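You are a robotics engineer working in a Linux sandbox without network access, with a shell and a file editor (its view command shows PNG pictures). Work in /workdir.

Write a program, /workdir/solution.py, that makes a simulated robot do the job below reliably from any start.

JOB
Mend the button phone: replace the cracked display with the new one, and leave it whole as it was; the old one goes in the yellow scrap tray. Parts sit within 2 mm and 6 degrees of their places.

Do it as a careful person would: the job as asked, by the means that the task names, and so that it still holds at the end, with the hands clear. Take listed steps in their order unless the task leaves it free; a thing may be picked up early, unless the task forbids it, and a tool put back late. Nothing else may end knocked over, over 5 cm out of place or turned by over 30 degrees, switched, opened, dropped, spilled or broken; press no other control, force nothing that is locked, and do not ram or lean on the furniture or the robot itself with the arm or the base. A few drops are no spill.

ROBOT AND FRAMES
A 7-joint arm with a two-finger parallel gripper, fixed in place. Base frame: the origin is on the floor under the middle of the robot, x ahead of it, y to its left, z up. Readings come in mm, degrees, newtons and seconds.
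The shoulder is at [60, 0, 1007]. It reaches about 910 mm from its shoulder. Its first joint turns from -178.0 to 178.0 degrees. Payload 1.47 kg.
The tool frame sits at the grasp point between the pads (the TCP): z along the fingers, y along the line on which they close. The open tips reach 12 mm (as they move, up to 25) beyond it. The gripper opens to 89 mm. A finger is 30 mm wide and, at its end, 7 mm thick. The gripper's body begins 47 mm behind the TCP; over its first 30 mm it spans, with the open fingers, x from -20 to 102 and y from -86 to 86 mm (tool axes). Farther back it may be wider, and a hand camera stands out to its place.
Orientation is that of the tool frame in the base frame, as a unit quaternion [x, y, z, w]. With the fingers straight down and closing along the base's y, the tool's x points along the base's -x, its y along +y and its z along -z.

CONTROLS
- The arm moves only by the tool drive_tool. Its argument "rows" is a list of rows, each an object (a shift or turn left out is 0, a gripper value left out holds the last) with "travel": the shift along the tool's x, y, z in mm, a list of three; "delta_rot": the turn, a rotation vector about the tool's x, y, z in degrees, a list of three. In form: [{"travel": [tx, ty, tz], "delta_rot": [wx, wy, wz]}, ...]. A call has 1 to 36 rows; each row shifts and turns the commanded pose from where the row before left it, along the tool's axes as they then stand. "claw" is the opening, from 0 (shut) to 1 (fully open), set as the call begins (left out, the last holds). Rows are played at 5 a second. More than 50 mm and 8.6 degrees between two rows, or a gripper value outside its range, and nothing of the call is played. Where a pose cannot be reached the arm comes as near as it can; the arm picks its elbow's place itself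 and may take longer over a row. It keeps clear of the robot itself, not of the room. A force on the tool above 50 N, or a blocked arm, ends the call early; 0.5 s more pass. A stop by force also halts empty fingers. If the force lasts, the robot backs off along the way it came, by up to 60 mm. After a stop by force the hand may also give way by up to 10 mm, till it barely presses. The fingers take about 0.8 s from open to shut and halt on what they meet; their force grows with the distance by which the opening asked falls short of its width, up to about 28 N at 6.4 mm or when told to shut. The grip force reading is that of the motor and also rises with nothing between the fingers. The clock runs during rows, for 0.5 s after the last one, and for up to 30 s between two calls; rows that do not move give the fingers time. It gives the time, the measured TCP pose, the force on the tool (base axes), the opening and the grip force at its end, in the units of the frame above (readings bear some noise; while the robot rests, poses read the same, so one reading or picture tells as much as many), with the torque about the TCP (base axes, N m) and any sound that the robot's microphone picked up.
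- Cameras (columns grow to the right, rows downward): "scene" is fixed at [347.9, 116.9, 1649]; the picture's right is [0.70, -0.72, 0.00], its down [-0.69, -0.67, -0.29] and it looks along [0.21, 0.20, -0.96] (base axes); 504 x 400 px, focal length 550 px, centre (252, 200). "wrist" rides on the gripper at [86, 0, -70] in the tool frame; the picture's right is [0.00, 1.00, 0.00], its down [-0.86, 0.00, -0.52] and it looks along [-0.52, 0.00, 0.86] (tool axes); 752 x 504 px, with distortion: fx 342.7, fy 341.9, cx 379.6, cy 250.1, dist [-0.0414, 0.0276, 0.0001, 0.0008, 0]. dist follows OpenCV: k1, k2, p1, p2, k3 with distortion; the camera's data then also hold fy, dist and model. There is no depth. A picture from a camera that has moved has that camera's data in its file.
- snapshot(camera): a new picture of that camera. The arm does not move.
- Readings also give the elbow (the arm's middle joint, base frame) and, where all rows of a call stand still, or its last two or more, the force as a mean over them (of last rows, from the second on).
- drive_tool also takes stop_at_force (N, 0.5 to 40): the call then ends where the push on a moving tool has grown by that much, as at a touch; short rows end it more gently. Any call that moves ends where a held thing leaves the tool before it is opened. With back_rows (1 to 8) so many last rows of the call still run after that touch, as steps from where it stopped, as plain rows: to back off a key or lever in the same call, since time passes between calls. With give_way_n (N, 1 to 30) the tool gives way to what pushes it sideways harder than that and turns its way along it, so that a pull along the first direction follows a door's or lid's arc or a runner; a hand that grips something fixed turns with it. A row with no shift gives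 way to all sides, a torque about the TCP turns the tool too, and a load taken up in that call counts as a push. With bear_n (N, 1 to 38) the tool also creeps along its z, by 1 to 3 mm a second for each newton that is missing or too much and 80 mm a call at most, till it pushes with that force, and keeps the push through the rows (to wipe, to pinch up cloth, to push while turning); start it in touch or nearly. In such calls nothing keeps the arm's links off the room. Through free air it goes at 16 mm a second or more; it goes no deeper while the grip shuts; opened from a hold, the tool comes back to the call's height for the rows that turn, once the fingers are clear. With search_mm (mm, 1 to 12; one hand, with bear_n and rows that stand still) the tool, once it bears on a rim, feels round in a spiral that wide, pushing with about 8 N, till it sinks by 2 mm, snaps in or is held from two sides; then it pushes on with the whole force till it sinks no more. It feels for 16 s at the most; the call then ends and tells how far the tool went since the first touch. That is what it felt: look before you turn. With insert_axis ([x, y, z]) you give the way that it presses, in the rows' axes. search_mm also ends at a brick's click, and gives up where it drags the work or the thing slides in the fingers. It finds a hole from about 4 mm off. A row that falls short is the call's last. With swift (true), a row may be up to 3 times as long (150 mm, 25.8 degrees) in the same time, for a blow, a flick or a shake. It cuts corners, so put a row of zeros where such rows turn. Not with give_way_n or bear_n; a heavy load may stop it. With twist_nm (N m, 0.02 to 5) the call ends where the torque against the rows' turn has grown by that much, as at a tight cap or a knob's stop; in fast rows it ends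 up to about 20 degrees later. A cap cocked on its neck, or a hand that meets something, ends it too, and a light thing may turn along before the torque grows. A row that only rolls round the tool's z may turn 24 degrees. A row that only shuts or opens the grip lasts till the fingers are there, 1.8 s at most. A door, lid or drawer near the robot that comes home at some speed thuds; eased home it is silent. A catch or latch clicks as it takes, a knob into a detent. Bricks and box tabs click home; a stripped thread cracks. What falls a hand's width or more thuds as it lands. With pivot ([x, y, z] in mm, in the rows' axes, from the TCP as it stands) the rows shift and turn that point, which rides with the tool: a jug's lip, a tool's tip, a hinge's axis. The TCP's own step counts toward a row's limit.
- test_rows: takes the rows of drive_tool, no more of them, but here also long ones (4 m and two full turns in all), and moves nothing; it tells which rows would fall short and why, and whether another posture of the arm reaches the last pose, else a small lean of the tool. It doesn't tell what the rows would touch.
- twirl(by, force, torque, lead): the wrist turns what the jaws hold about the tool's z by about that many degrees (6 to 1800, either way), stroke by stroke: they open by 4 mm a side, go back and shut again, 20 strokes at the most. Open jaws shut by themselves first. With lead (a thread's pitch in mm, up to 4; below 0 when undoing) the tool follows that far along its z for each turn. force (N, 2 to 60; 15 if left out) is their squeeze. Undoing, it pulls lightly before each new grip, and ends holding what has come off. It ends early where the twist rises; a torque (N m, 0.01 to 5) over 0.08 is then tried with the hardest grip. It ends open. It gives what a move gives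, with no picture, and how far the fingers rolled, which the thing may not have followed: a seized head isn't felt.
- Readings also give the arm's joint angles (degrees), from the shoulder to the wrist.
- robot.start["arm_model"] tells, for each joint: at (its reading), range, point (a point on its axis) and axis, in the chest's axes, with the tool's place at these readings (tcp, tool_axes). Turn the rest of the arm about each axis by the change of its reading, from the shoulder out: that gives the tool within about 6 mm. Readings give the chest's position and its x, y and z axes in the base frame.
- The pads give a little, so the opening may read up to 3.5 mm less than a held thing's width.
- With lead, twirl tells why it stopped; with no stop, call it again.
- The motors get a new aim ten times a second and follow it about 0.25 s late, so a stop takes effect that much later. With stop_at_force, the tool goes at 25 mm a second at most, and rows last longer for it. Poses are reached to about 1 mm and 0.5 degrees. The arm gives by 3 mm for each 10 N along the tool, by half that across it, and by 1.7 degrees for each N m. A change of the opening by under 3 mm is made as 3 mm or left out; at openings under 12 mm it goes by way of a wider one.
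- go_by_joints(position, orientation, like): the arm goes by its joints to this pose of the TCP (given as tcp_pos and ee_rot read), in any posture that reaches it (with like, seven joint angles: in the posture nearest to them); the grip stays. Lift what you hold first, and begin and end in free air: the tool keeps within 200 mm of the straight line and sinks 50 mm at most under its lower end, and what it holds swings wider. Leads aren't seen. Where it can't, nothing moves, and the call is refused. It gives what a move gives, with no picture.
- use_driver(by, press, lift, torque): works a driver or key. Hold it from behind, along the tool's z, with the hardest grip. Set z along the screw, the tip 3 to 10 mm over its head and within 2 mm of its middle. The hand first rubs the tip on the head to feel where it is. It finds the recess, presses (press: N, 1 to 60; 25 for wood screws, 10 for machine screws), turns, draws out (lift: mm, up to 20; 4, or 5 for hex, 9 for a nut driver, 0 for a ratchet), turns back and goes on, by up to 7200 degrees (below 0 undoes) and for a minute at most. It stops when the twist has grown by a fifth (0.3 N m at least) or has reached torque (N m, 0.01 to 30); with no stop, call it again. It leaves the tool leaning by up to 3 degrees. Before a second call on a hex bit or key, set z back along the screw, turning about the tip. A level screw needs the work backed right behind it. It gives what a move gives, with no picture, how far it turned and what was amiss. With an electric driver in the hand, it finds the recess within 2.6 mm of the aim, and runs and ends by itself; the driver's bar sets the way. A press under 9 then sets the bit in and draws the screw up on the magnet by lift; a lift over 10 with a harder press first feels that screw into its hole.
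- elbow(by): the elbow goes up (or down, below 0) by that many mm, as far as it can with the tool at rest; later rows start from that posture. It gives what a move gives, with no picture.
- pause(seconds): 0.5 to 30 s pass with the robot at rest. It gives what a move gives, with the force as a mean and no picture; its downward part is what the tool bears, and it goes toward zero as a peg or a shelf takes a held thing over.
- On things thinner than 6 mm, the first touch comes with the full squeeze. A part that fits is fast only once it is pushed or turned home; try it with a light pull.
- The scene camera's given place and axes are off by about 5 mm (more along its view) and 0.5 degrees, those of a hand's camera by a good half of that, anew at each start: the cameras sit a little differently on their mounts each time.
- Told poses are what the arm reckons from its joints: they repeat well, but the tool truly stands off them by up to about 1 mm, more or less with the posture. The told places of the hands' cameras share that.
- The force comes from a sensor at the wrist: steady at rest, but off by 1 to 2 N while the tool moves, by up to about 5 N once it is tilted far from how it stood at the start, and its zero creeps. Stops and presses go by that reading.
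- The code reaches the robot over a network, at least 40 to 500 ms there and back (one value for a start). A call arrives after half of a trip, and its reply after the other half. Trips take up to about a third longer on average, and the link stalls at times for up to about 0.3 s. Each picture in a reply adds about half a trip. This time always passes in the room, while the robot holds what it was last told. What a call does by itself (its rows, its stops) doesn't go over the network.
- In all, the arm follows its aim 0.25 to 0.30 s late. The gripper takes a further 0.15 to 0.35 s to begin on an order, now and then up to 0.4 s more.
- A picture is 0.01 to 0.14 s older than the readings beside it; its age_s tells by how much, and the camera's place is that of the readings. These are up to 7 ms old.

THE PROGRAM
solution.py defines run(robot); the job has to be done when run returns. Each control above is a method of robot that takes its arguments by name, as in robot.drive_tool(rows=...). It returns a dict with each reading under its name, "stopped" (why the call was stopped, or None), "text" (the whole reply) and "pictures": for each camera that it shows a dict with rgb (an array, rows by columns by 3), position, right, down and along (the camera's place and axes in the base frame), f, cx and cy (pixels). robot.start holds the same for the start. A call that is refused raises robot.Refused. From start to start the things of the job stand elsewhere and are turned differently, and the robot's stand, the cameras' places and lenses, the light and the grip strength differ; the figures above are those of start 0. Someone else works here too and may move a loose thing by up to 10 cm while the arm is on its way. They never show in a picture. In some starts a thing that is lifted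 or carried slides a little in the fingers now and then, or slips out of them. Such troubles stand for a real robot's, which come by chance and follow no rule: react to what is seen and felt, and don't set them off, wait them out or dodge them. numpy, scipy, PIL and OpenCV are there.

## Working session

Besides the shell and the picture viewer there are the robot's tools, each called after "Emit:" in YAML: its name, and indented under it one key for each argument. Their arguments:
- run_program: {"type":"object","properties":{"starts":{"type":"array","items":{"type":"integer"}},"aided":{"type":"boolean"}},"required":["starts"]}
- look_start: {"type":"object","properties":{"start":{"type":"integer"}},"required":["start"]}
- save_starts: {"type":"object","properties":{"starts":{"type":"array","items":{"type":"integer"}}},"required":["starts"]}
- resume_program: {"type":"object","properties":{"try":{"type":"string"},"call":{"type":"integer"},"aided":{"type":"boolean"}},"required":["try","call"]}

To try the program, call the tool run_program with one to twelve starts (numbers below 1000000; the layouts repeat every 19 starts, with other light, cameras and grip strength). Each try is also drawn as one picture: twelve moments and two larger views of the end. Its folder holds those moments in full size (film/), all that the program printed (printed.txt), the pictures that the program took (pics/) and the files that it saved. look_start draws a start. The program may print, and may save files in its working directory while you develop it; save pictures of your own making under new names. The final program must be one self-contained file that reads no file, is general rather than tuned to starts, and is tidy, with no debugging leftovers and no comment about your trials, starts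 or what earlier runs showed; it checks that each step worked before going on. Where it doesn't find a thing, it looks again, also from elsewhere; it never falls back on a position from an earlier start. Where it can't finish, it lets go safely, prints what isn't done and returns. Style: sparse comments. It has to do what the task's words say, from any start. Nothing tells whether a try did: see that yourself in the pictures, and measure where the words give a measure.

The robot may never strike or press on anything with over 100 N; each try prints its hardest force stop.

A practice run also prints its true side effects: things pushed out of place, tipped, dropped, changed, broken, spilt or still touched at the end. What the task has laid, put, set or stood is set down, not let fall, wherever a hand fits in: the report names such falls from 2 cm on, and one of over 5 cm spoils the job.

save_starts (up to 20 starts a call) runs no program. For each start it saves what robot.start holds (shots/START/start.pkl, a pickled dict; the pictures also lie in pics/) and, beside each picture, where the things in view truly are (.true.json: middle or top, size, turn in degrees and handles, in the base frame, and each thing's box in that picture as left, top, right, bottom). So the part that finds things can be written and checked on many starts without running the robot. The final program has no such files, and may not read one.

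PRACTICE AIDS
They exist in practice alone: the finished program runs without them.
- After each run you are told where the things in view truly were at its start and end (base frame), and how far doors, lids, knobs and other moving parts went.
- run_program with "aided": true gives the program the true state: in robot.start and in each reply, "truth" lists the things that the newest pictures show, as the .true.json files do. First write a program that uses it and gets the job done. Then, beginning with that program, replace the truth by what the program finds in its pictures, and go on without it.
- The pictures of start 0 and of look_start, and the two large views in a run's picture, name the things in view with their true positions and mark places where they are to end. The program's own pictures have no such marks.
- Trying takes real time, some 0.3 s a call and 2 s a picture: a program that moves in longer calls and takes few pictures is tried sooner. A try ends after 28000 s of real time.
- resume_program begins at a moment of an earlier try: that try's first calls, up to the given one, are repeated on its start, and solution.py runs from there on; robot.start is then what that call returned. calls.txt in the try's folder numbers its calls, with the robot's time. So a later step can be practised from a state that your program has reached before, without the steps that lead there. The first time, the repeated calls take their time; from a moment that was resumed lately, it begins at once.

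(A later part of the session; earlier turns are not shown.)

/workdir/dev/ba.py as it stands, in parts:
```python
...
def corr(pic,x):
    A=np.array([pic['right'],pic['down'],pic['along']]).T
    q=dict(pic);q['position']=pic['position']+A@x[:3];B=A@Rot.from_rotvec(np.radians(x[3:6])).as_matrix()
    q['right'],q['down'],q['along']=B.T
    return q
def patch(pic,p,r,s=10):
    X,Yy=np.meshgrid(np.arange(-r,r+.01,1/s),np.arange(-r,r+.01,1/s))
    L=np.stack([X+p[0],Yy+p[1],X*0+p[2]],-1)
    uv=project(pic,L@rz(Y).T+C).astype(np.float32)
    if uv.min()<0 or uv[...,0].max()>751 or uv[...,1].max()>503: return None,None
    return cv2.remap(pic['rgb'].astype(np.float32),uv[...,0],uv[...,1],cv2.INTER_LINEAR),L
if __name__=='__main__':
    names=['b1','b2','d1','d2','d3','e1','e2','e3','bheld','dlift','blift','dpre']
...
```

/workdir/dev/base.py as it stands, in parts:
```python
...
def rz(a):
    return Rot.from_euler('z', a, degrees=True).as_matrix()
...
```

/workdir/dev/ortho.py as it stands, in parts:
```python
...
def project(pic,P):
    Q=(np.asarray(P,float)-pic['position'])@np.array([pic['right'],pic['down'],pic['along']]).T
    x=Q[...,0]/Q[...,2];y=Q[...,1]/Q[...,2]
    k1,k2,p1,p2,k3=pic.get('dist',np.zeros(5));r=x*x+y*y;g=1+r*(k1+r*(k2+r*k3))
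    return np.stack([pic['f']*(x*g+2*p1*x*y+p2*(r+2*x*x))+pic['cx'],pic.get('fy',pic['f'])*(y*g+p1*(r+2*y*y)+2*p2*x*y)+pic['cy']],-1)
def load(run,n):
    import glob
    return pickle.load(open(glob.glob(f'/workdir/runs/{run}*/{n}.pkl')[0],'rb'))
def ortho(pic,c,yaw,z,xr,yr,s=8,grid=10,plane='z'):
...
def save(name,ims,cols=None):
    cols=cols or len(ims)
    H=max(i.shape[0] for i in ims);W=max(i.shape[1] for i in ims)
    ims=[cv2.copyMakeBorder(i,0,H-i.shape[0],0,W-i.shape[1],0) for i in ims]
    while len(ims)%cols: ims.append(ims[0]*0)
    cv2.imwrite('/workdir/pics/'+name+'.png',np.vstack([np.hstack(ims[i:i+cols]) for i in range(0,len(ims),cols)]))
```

View /workdir/pics/a.png

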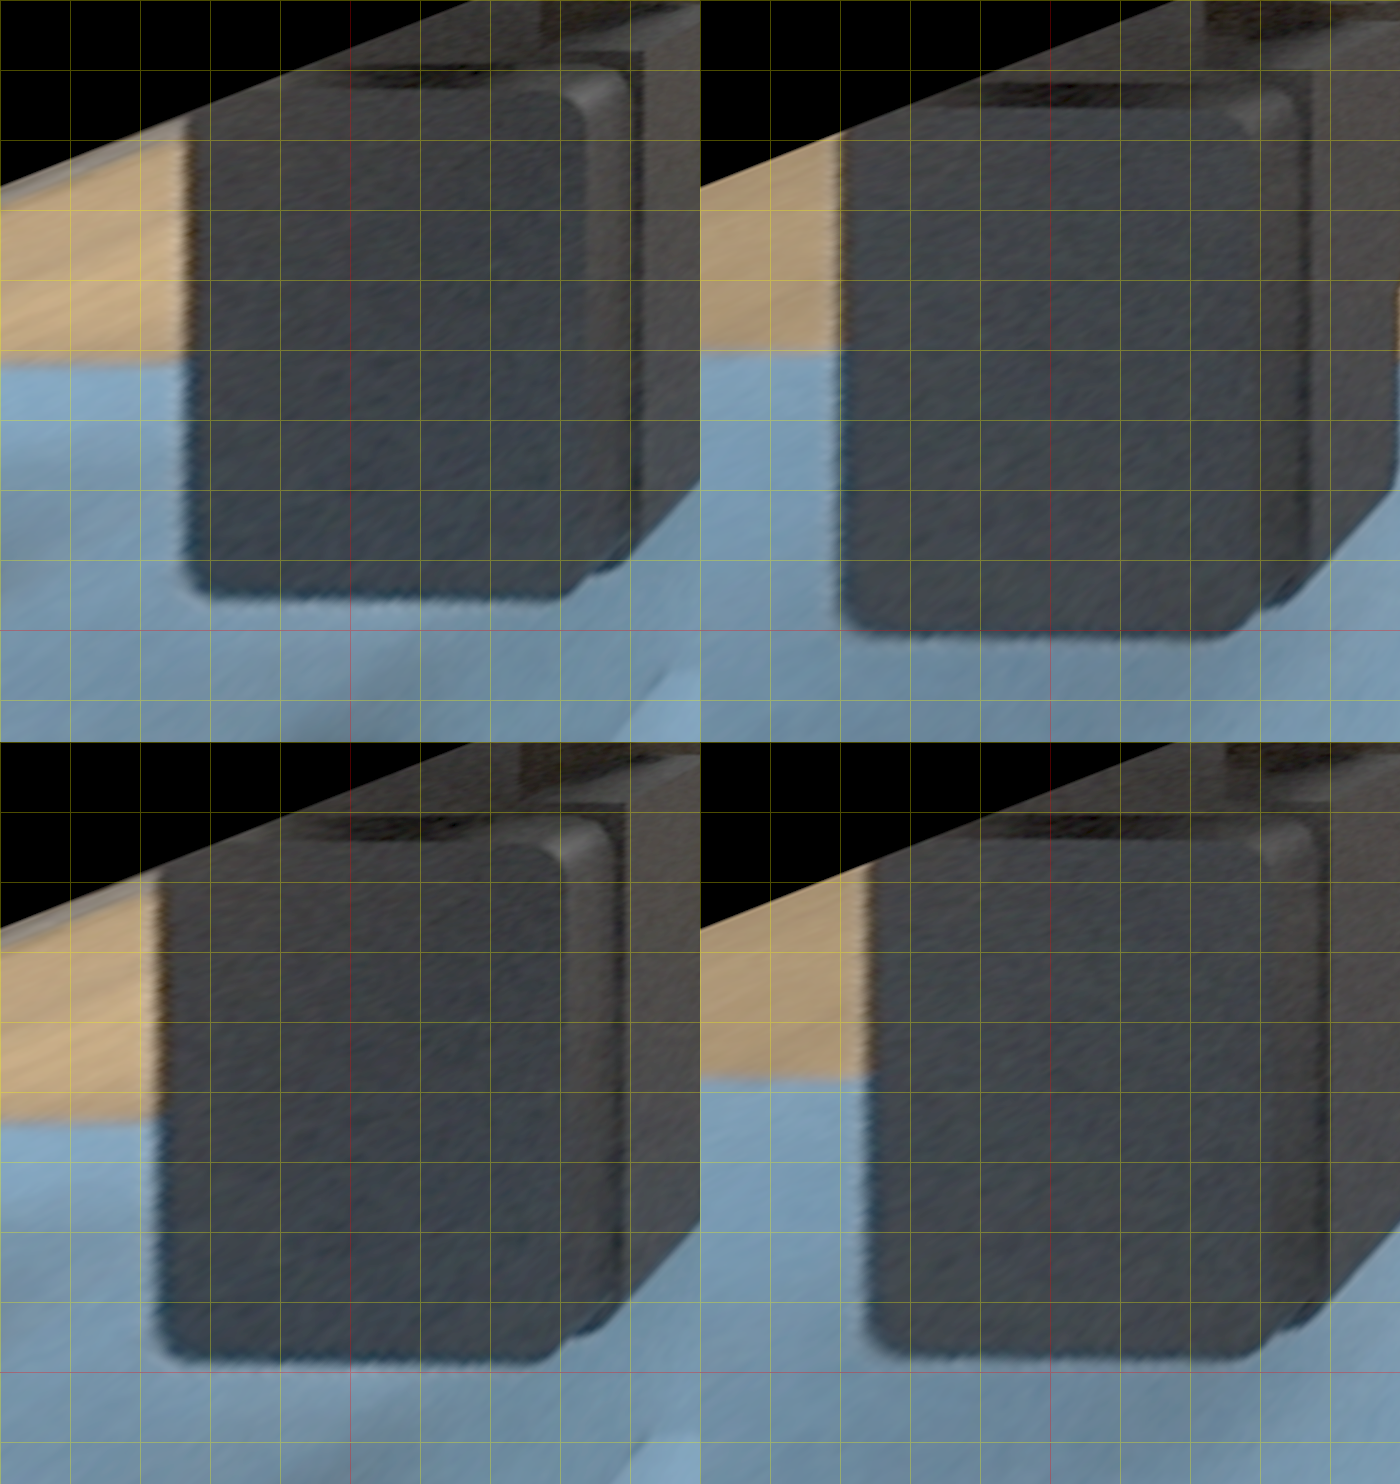

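View /workdir/pics/b.png

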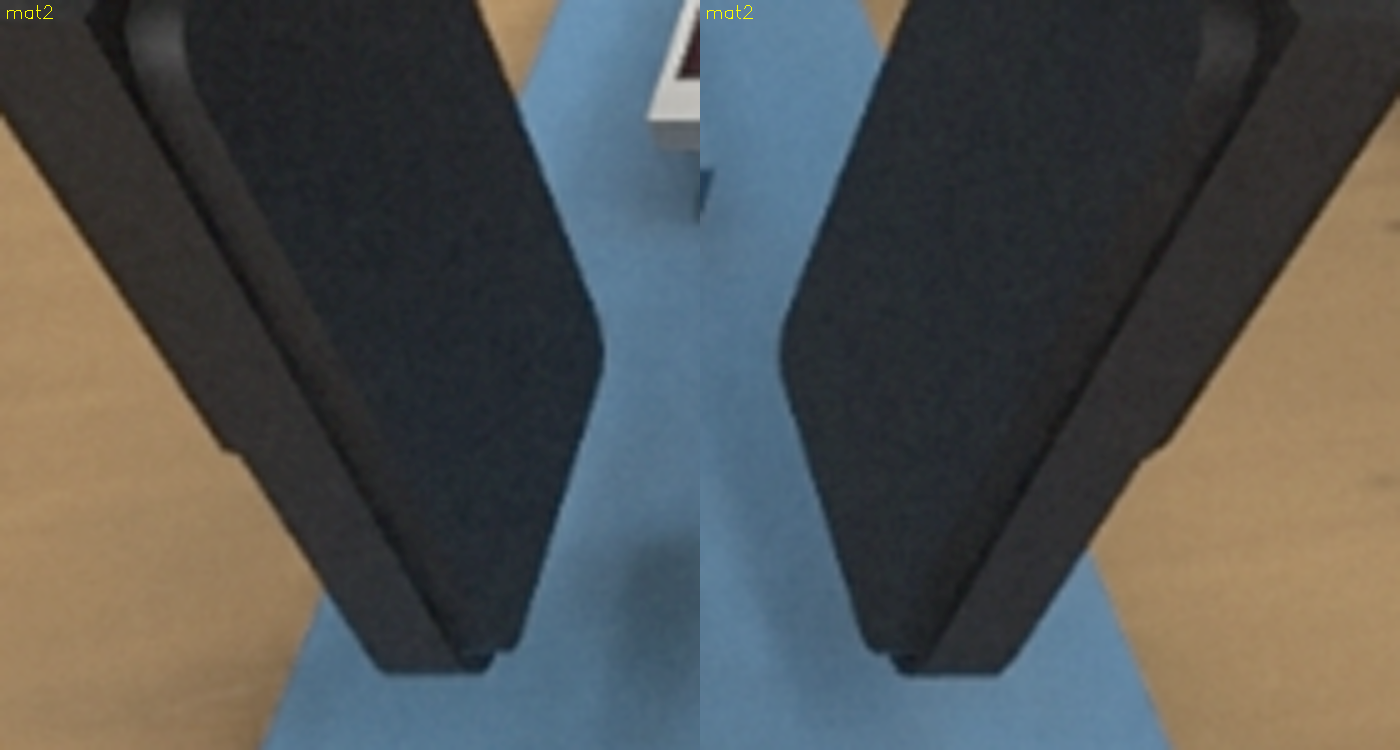

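```bash
cd /workdir/dev; cat > pnp.py <<'EOF'
from ba import *
x0=np.load('x0.npy')
PADS=np.array([[x,y,766.] for x in(-12,0,12) for y in(-13.5,-22.5,-30.5,-38.5,-46.5)])
def fix(pic,usepads=True):
    q=corr(pic,x0);q['position']=q['position']+rz(Y)@[.9,0,.6]
    for it in range(2*usepads):
        obs=[]
        for j,p in enumerate(PADS):
            im,L=patch(q,p,4)
            if im is None: continue
            f=(im[...,0]-im[...,1]);lo,hi=np.percentile(f,[20,90])
            if hi-lo<20: continue
            lab,n=ni.label(f>(lo+hi)/2);k=np.argmax(np.bincount(lab.ravel())[1:])+1;m=lab==k
            if m[0].any() or m[-1].any() or m[:,0].any() or m[:,-1].any() or m.sum()<1000: continue
            obs.append((j,project(q,L[m].mean(0)@rz(Y).T+C)))
        P=PADS@rz(Y).T+C
        r=least_squares(lambda v:np.r_[np.concatenate([(project(corr(q,v),P[j])-uv)/.05 for j,uv in obs]),v/[1,1,1,.03,.03,.03]],np.zeros(6))
        if it==0: print(len(obs),r.x.round(2),r.fun.std()*.05)
        q=corr(q,r.x)
    return q
if __name__=='__main__':
    V={n:fix(load('006',n)) for n in ['b1','b2','d1','d2','d3','e1','e2','e3','bheld','dlift','blift','dpre']}
    for n in ['ph0','ph1','ph2','ph3','ph4','ph5','ph6','pre','held']: V['k'+n]=fix(load('004',n),0)
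    for n in ['ph0','ph1','ph2','ph3','ph4','ph4a','ph5','ph6','mat0','mat1','mat2']: V['c'+n]=fix(load('003',n),0)
    for n in ['kheld','kover','kput','bover','bput','dput','klift']: V[n+'6']=fix(load('006',n),0)
    pickle.dump(V,open('V0.pkl','wb'))
    save('a',[ortho(V['e3'],C,Y,767.2,(-30,30),(-60,60),9,5),ortho(V['d3'],C,Y,769.2,(-30,30),(-60,60),9,5),ortho(V['b1'],C,Y,769.5,(-30,30),(-60,60),9,5)])
    save('b',[ortho(V['e2'],C,Y,18.3,(-10,70),(752,780),18,5,'x'),ortho(V['b2'],C,Y,18.5,(-10,70),(752,780),18,5,'x')],1)
EOF
python3 pnp.py
```

```text
15 [-0.07 -0.03 -0.02  0.03  0.04 -0.08] 0.047614553841970594
15 [-0.39 -0.31 -0.37 -0.01  0.05 -0.03] 0.05290679624251863
15 [-0.33  0.02 -0.33  0.01  0.02 -0.07] 0.0447614594873197
15 [-0.13 -0.52 -0.62 -0.02  0.02 -0.03] 0.05279688666843753
10 [-0.36  0.16 -0.1  -0.01  0.03 -0.08] 0.04367357197252394
15 [ 0.14 -0.5  -0.08  0.01  0.04 -0.06] 0.051036233884593024
15 [-0.23 -0.18 -0.39 -0.01  0.03 -0.06] 0.05661718151238883
10 [-0.19  0.14 -0.08 -0.01  0.02 -0.08] 0.046447897288890296
15 [ 0.08 -0.05 -0.15  0.03  0.03 -0.09] 0.05530786590678084
15 [-0.05 -0.42 -0.32  0.    0.04 -0.07] 0.0531034384729296
15 [ 0.13 -0.01 -0.15  0.02  0.03 -0.07] 0.053075054584914585
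15 [-0.13 -0.15 -0.13  0.04  0.04 -0.1 ] 0.06820705775848059
```

View /workdir/pics/a.png

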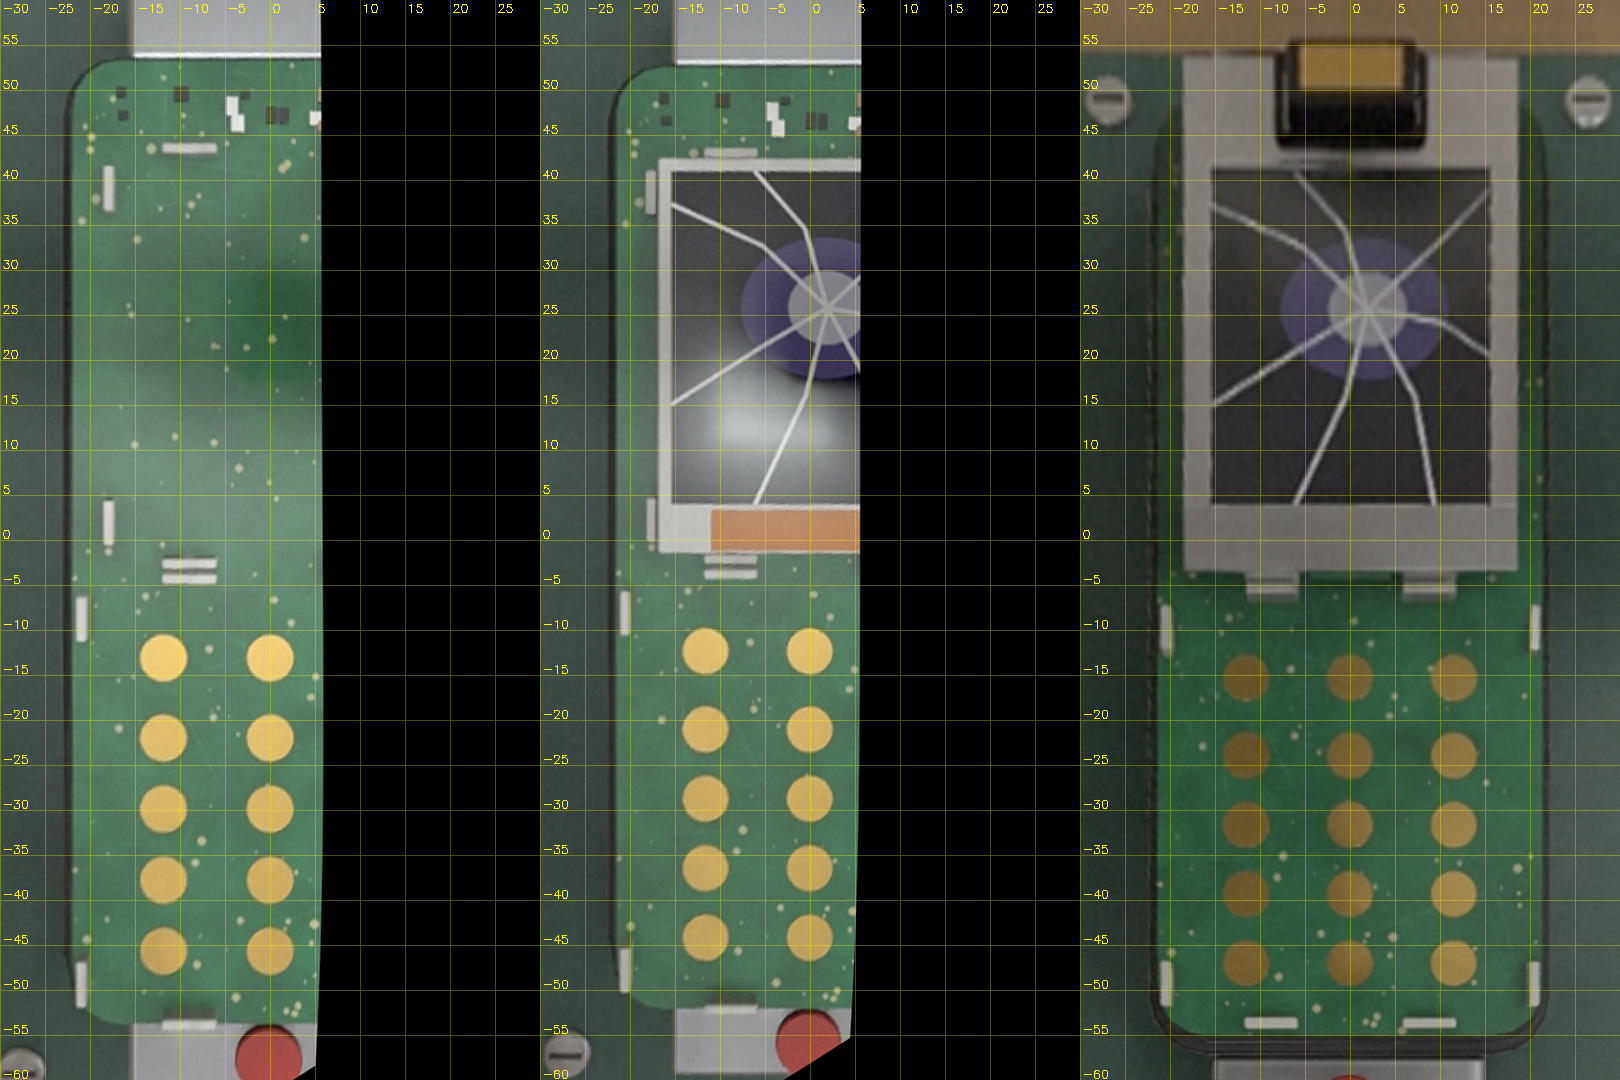

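View /workdir/pics/b.png

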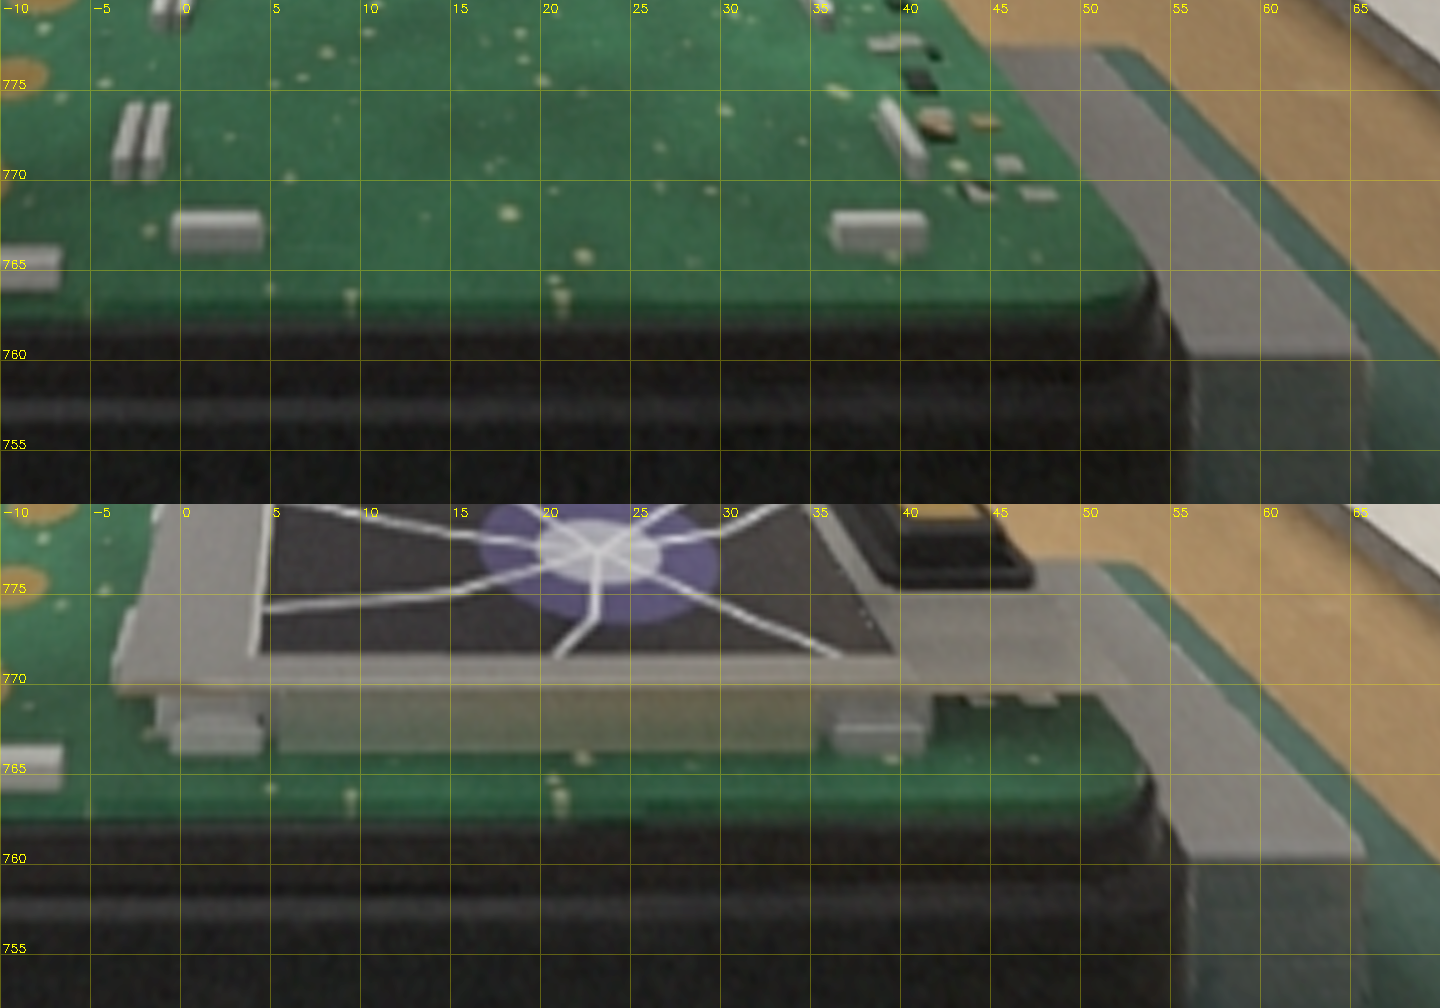

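```bash
cd /workdir/dev; python3 -c "
from ba import *
V=pickle.load(open('V0.pkl','rb'))
save('a',[ortho(V['kph1'],C,Y,775.5,(-30,30),(-60,60),9,5),ortho(V['kph4'],C,Y,775.5,(-30,30),(-60,60),9,5),ortho(V['cph1'],C,Y,775,(-30,30),(-60,60),9,5)])
save('b',[ortho(V['cph2'],C,Y,746,(-50,50),(-90,90),5,10),ortho(V['cph4'],C,Y,746,(-50,50),(-90,90),5,10),ortho(V['e1'],C,Y,746,(-50,50),(-90,90),5,10)])
save('c',[ortho(V['cmat0'],(663,162),-58,751,(-85,85),(-110,115),4.5),ortho(V['cmat2'],(663,162),-58,743,(-85,85),(-110,115),4.5)])
"
```

```text
(no output)
```

View /workdir/pics/a.png

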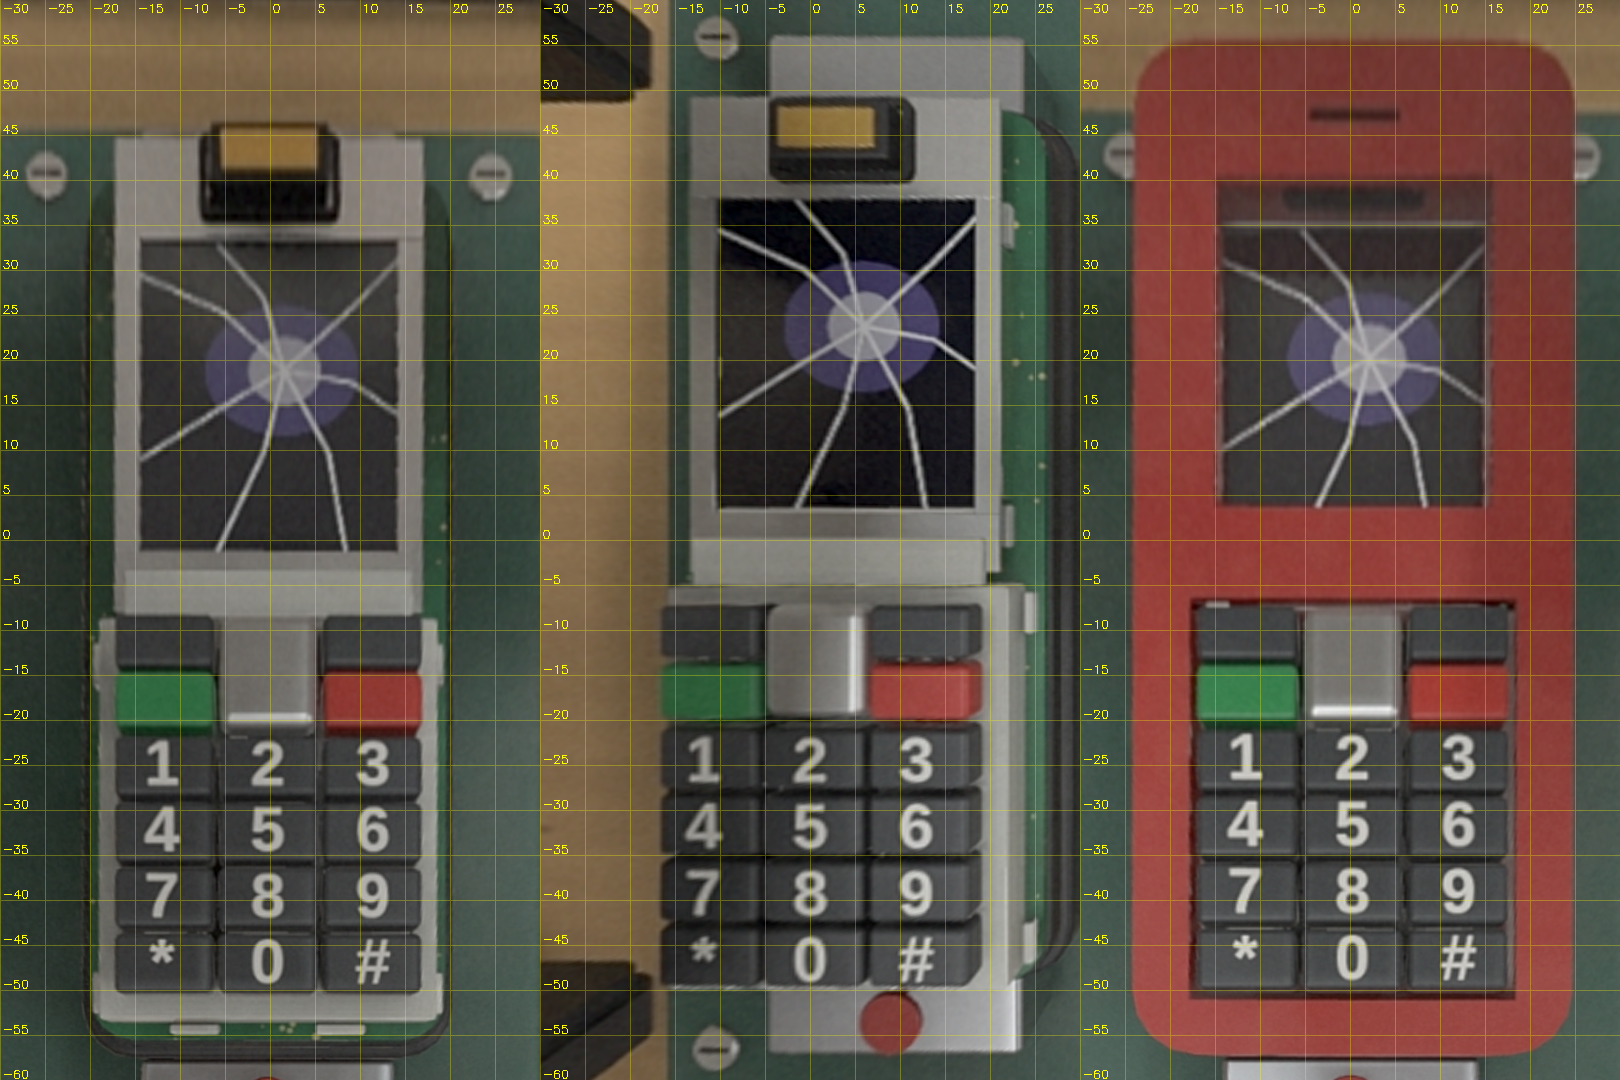

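View /workdir/pics/b.png

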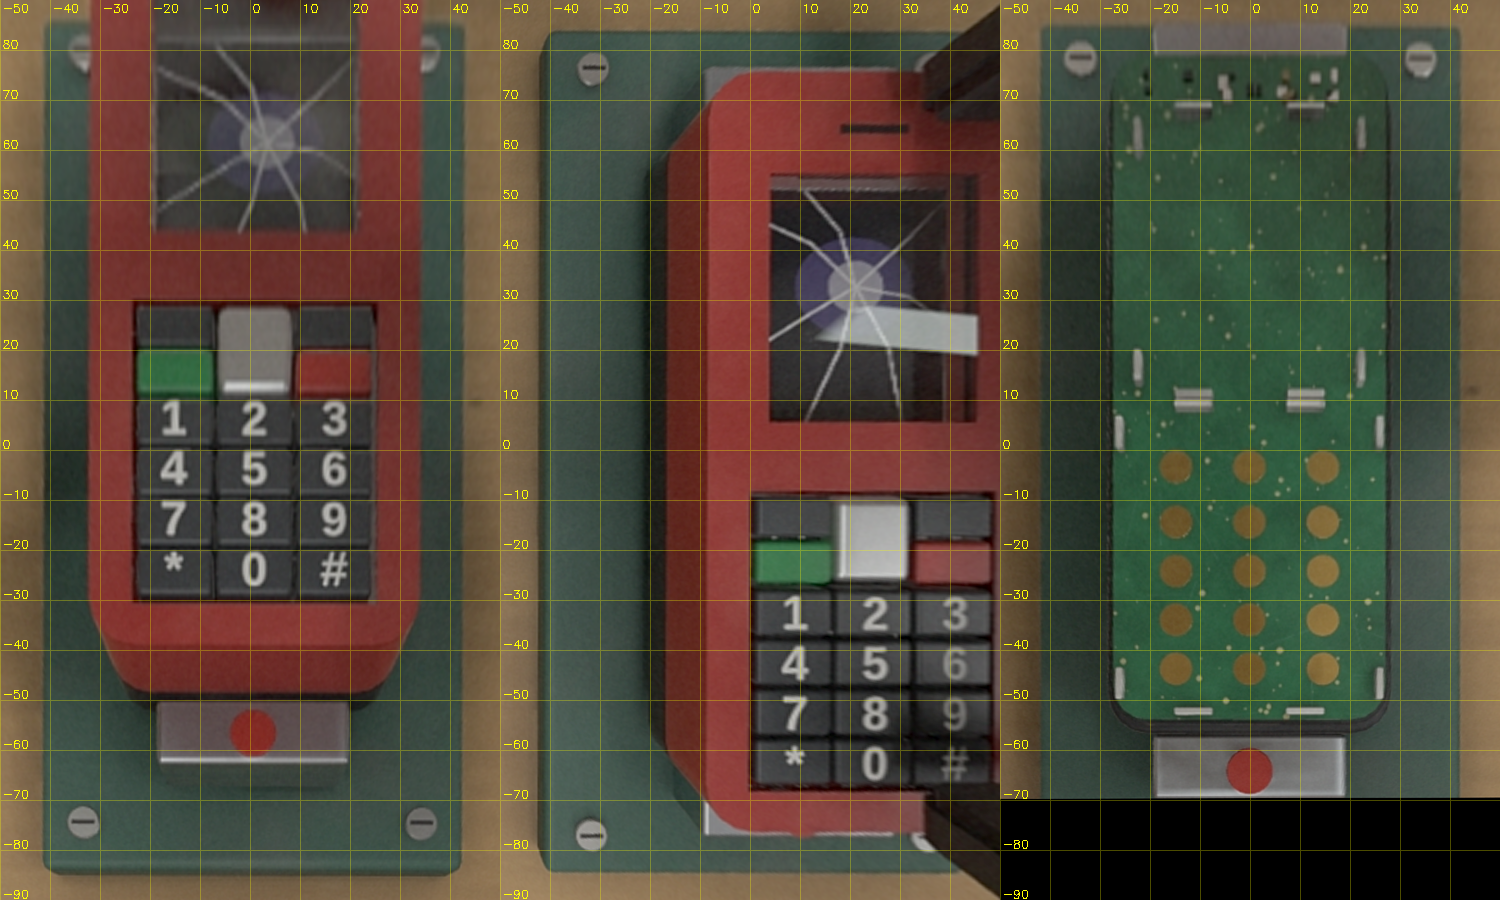

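View /workdir/pics/c.png

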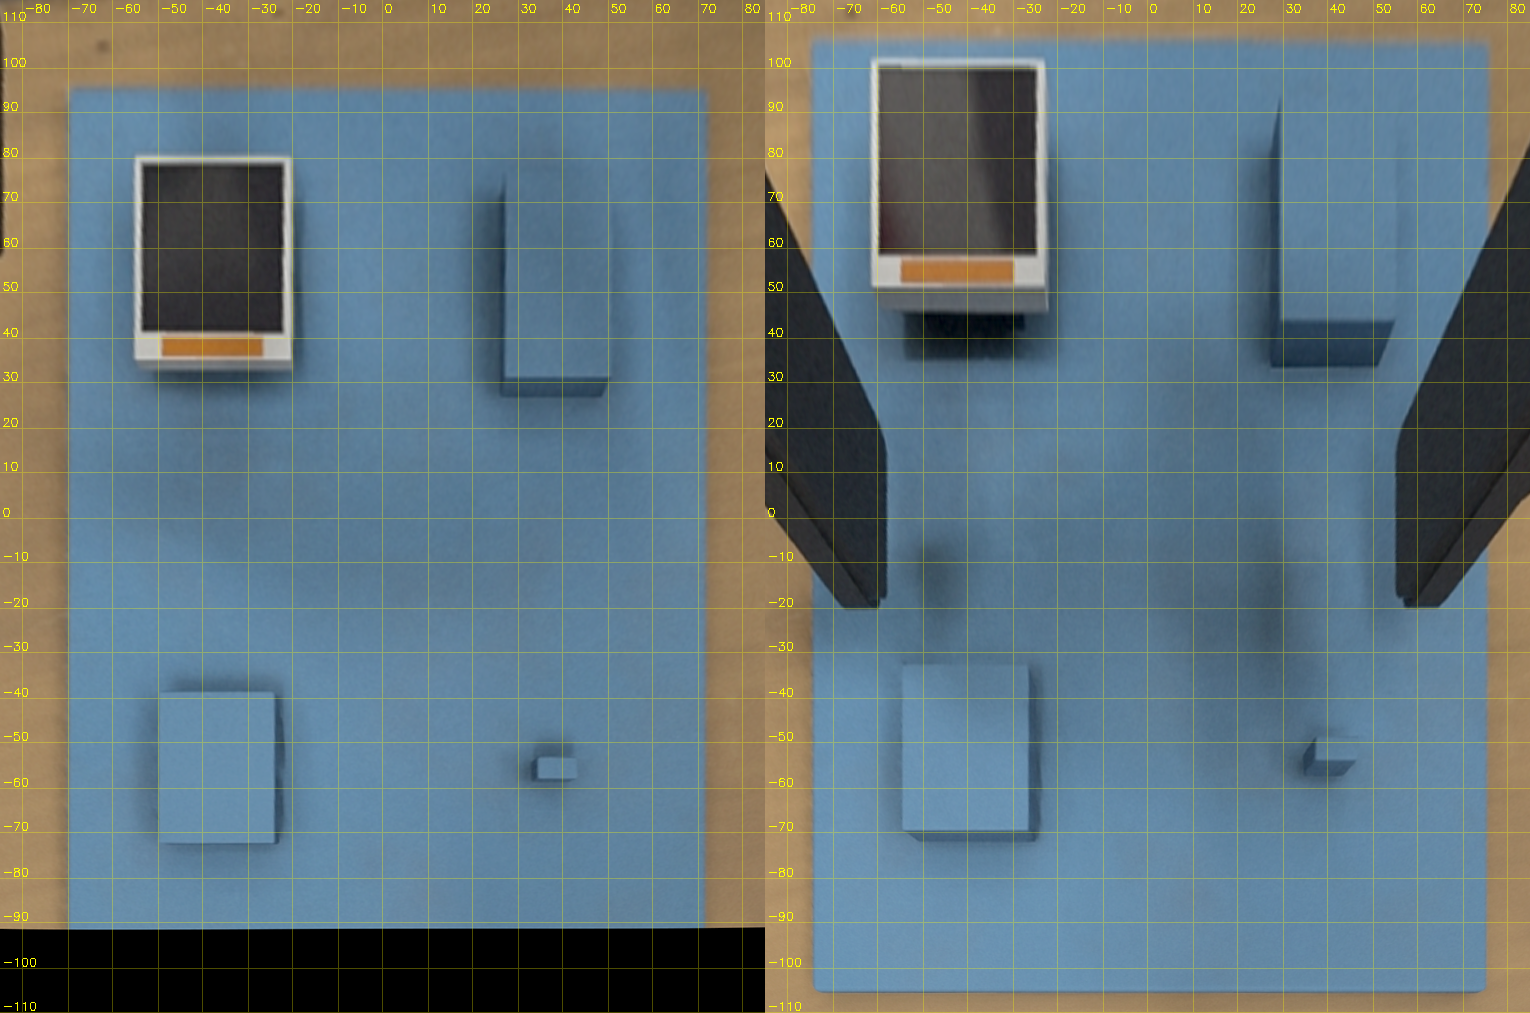

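```bash
cd /workdir/dev; python3 -c "
from ba import *
V=pickle.load(open('V0.pkl','rb'))
save('a',[ortho(V['kph1'],C,Y,775.3,(-22,22),(-56,-3),18,2),ortho(V['kheld6'],C,Y,775.3,(-22,22),(-62,-3),18,2)])
save('b',[ortho(V['kph5'],C,Y,20,(-60,10),(752,780),18,5,'x'),ortho(V['cph5'],C,Y,-24.5,(-90,0),(735,780),14,5,'x')],1)
"; cd ..; python3 -c "
import json,numpy as np,sys
sys.path.insert(0,'dev')
from base import rz
for i in range(19):
    T={}
    for c in ('scene','wrist'):
        for t in json.load(open(f'shots/{i}/pics/000_{c}.true.json'))['things']: T[t['name']]=t
    c=np.array(T['front cover']['centre']);d=np.array(T['new display']['centre']);y=T['new display']['yaw']
    L=lambda p:(rz(45)@(np.array(p)-c))[:2].round()
    r=lambda p:round(np.hypot(p[0]-60,p[1]))
    print(i,'tray',L(T['yellow scrap tray']['top']),T['yellow scrap tray']['yaw'],r(T['yellow scrap tray']['top']),'disp',L(d),y+45,r(d),'bezelrest',r(d+rz(y)@[76,0,0]),'rel',round(y+90-np.degrees(np.arctan2(d[1],d[0]-60))), round(45-np.degrees(np.arctan2(c[1],c[0]-60))))
"
```

```text
0 tray [-160.   -0.] -45.0 576 disp [150.  27.] -13.0 667 bezelrest 688 rel 12 13
1 tray [-160.   -0.] -45.0 638 disp [158.  16.] 6.0 671 bezelrest 704 rel 23 3
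2 tray [-160.   -0.] -45.0 580 disp [133. -20.] 1.0 598 bezelrest 631 rel 23 9
3 tray [-160.   -0.] -45.0 580 disp [94. 22.] -2.0 625 bezelrest 648 rel 15 9
4 tray [-160.   -0.] -45.0 588 disp [153. -11.] 9.0 596 bezelrest 635 rel 28 4
5 tray [-160.   -0.] -45.0 588 disp [131.  22.] 2.0 621 bezelrest 648 rel 18 4
6 tray [-160.   -0.] -45.0 629 disp [105.   8.] -3.0 662 bezelrest 684 rel 14 8
7 tray [-160.   -0.] -45.0 649 disp [144.  13.] -8.0 653 bezelrest 662 rel 4 -1
8 tray [-160.   -0.] -45.0 531 disp [139.  21.] -8.0 592 bezelrest 615 rel 15 9
9 tray [-160.   -0.] -45.0 526 disp [137.  13.] 2.0 604 bezelrest 645 rel 29 15
10 tray [-160.   -0.] -45.0 626 disp [140.  18.] 2.0 723 bezelrest 762 rel 29 17
11 tray [-160.   -0.] -45.0 626 disp [94.  2.] 6.0 669 bezelrest 706 rel 26 12
12 tray [-160.   -0.] -45.0 629 disp [129.   8.] -16.0 669 bezelrest 678 rel 3 8
13 tray [-161.   -1.] -45.0 476 disp [160.   4.] 6.0 565 bezelrest 614 rel 38 16
14 tray [-95. -38.] 137.0 590 disp [163.   1.] -14.0 658 bezelrest 668 rel 4 3
15 tray [-160.   -0.] -45.0 626 disp [166.  -4.] -11.0 693 bezelrest 716 rel 15 12
16 tray [-160.   -0.] -45.0 680 disp [103. -11.] 8.0 692 bezelrest 726 rel 24 7
17 tray [-160.   -0.] -45.0 649 disp [124. -12.] 11.0 624 bezelrest 655 rel 21 -1
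18 tray [-160.   -0.] -45.0 553 disp [175.  38.] -16.0 587 bezelrest 592 rel 0 -1
```

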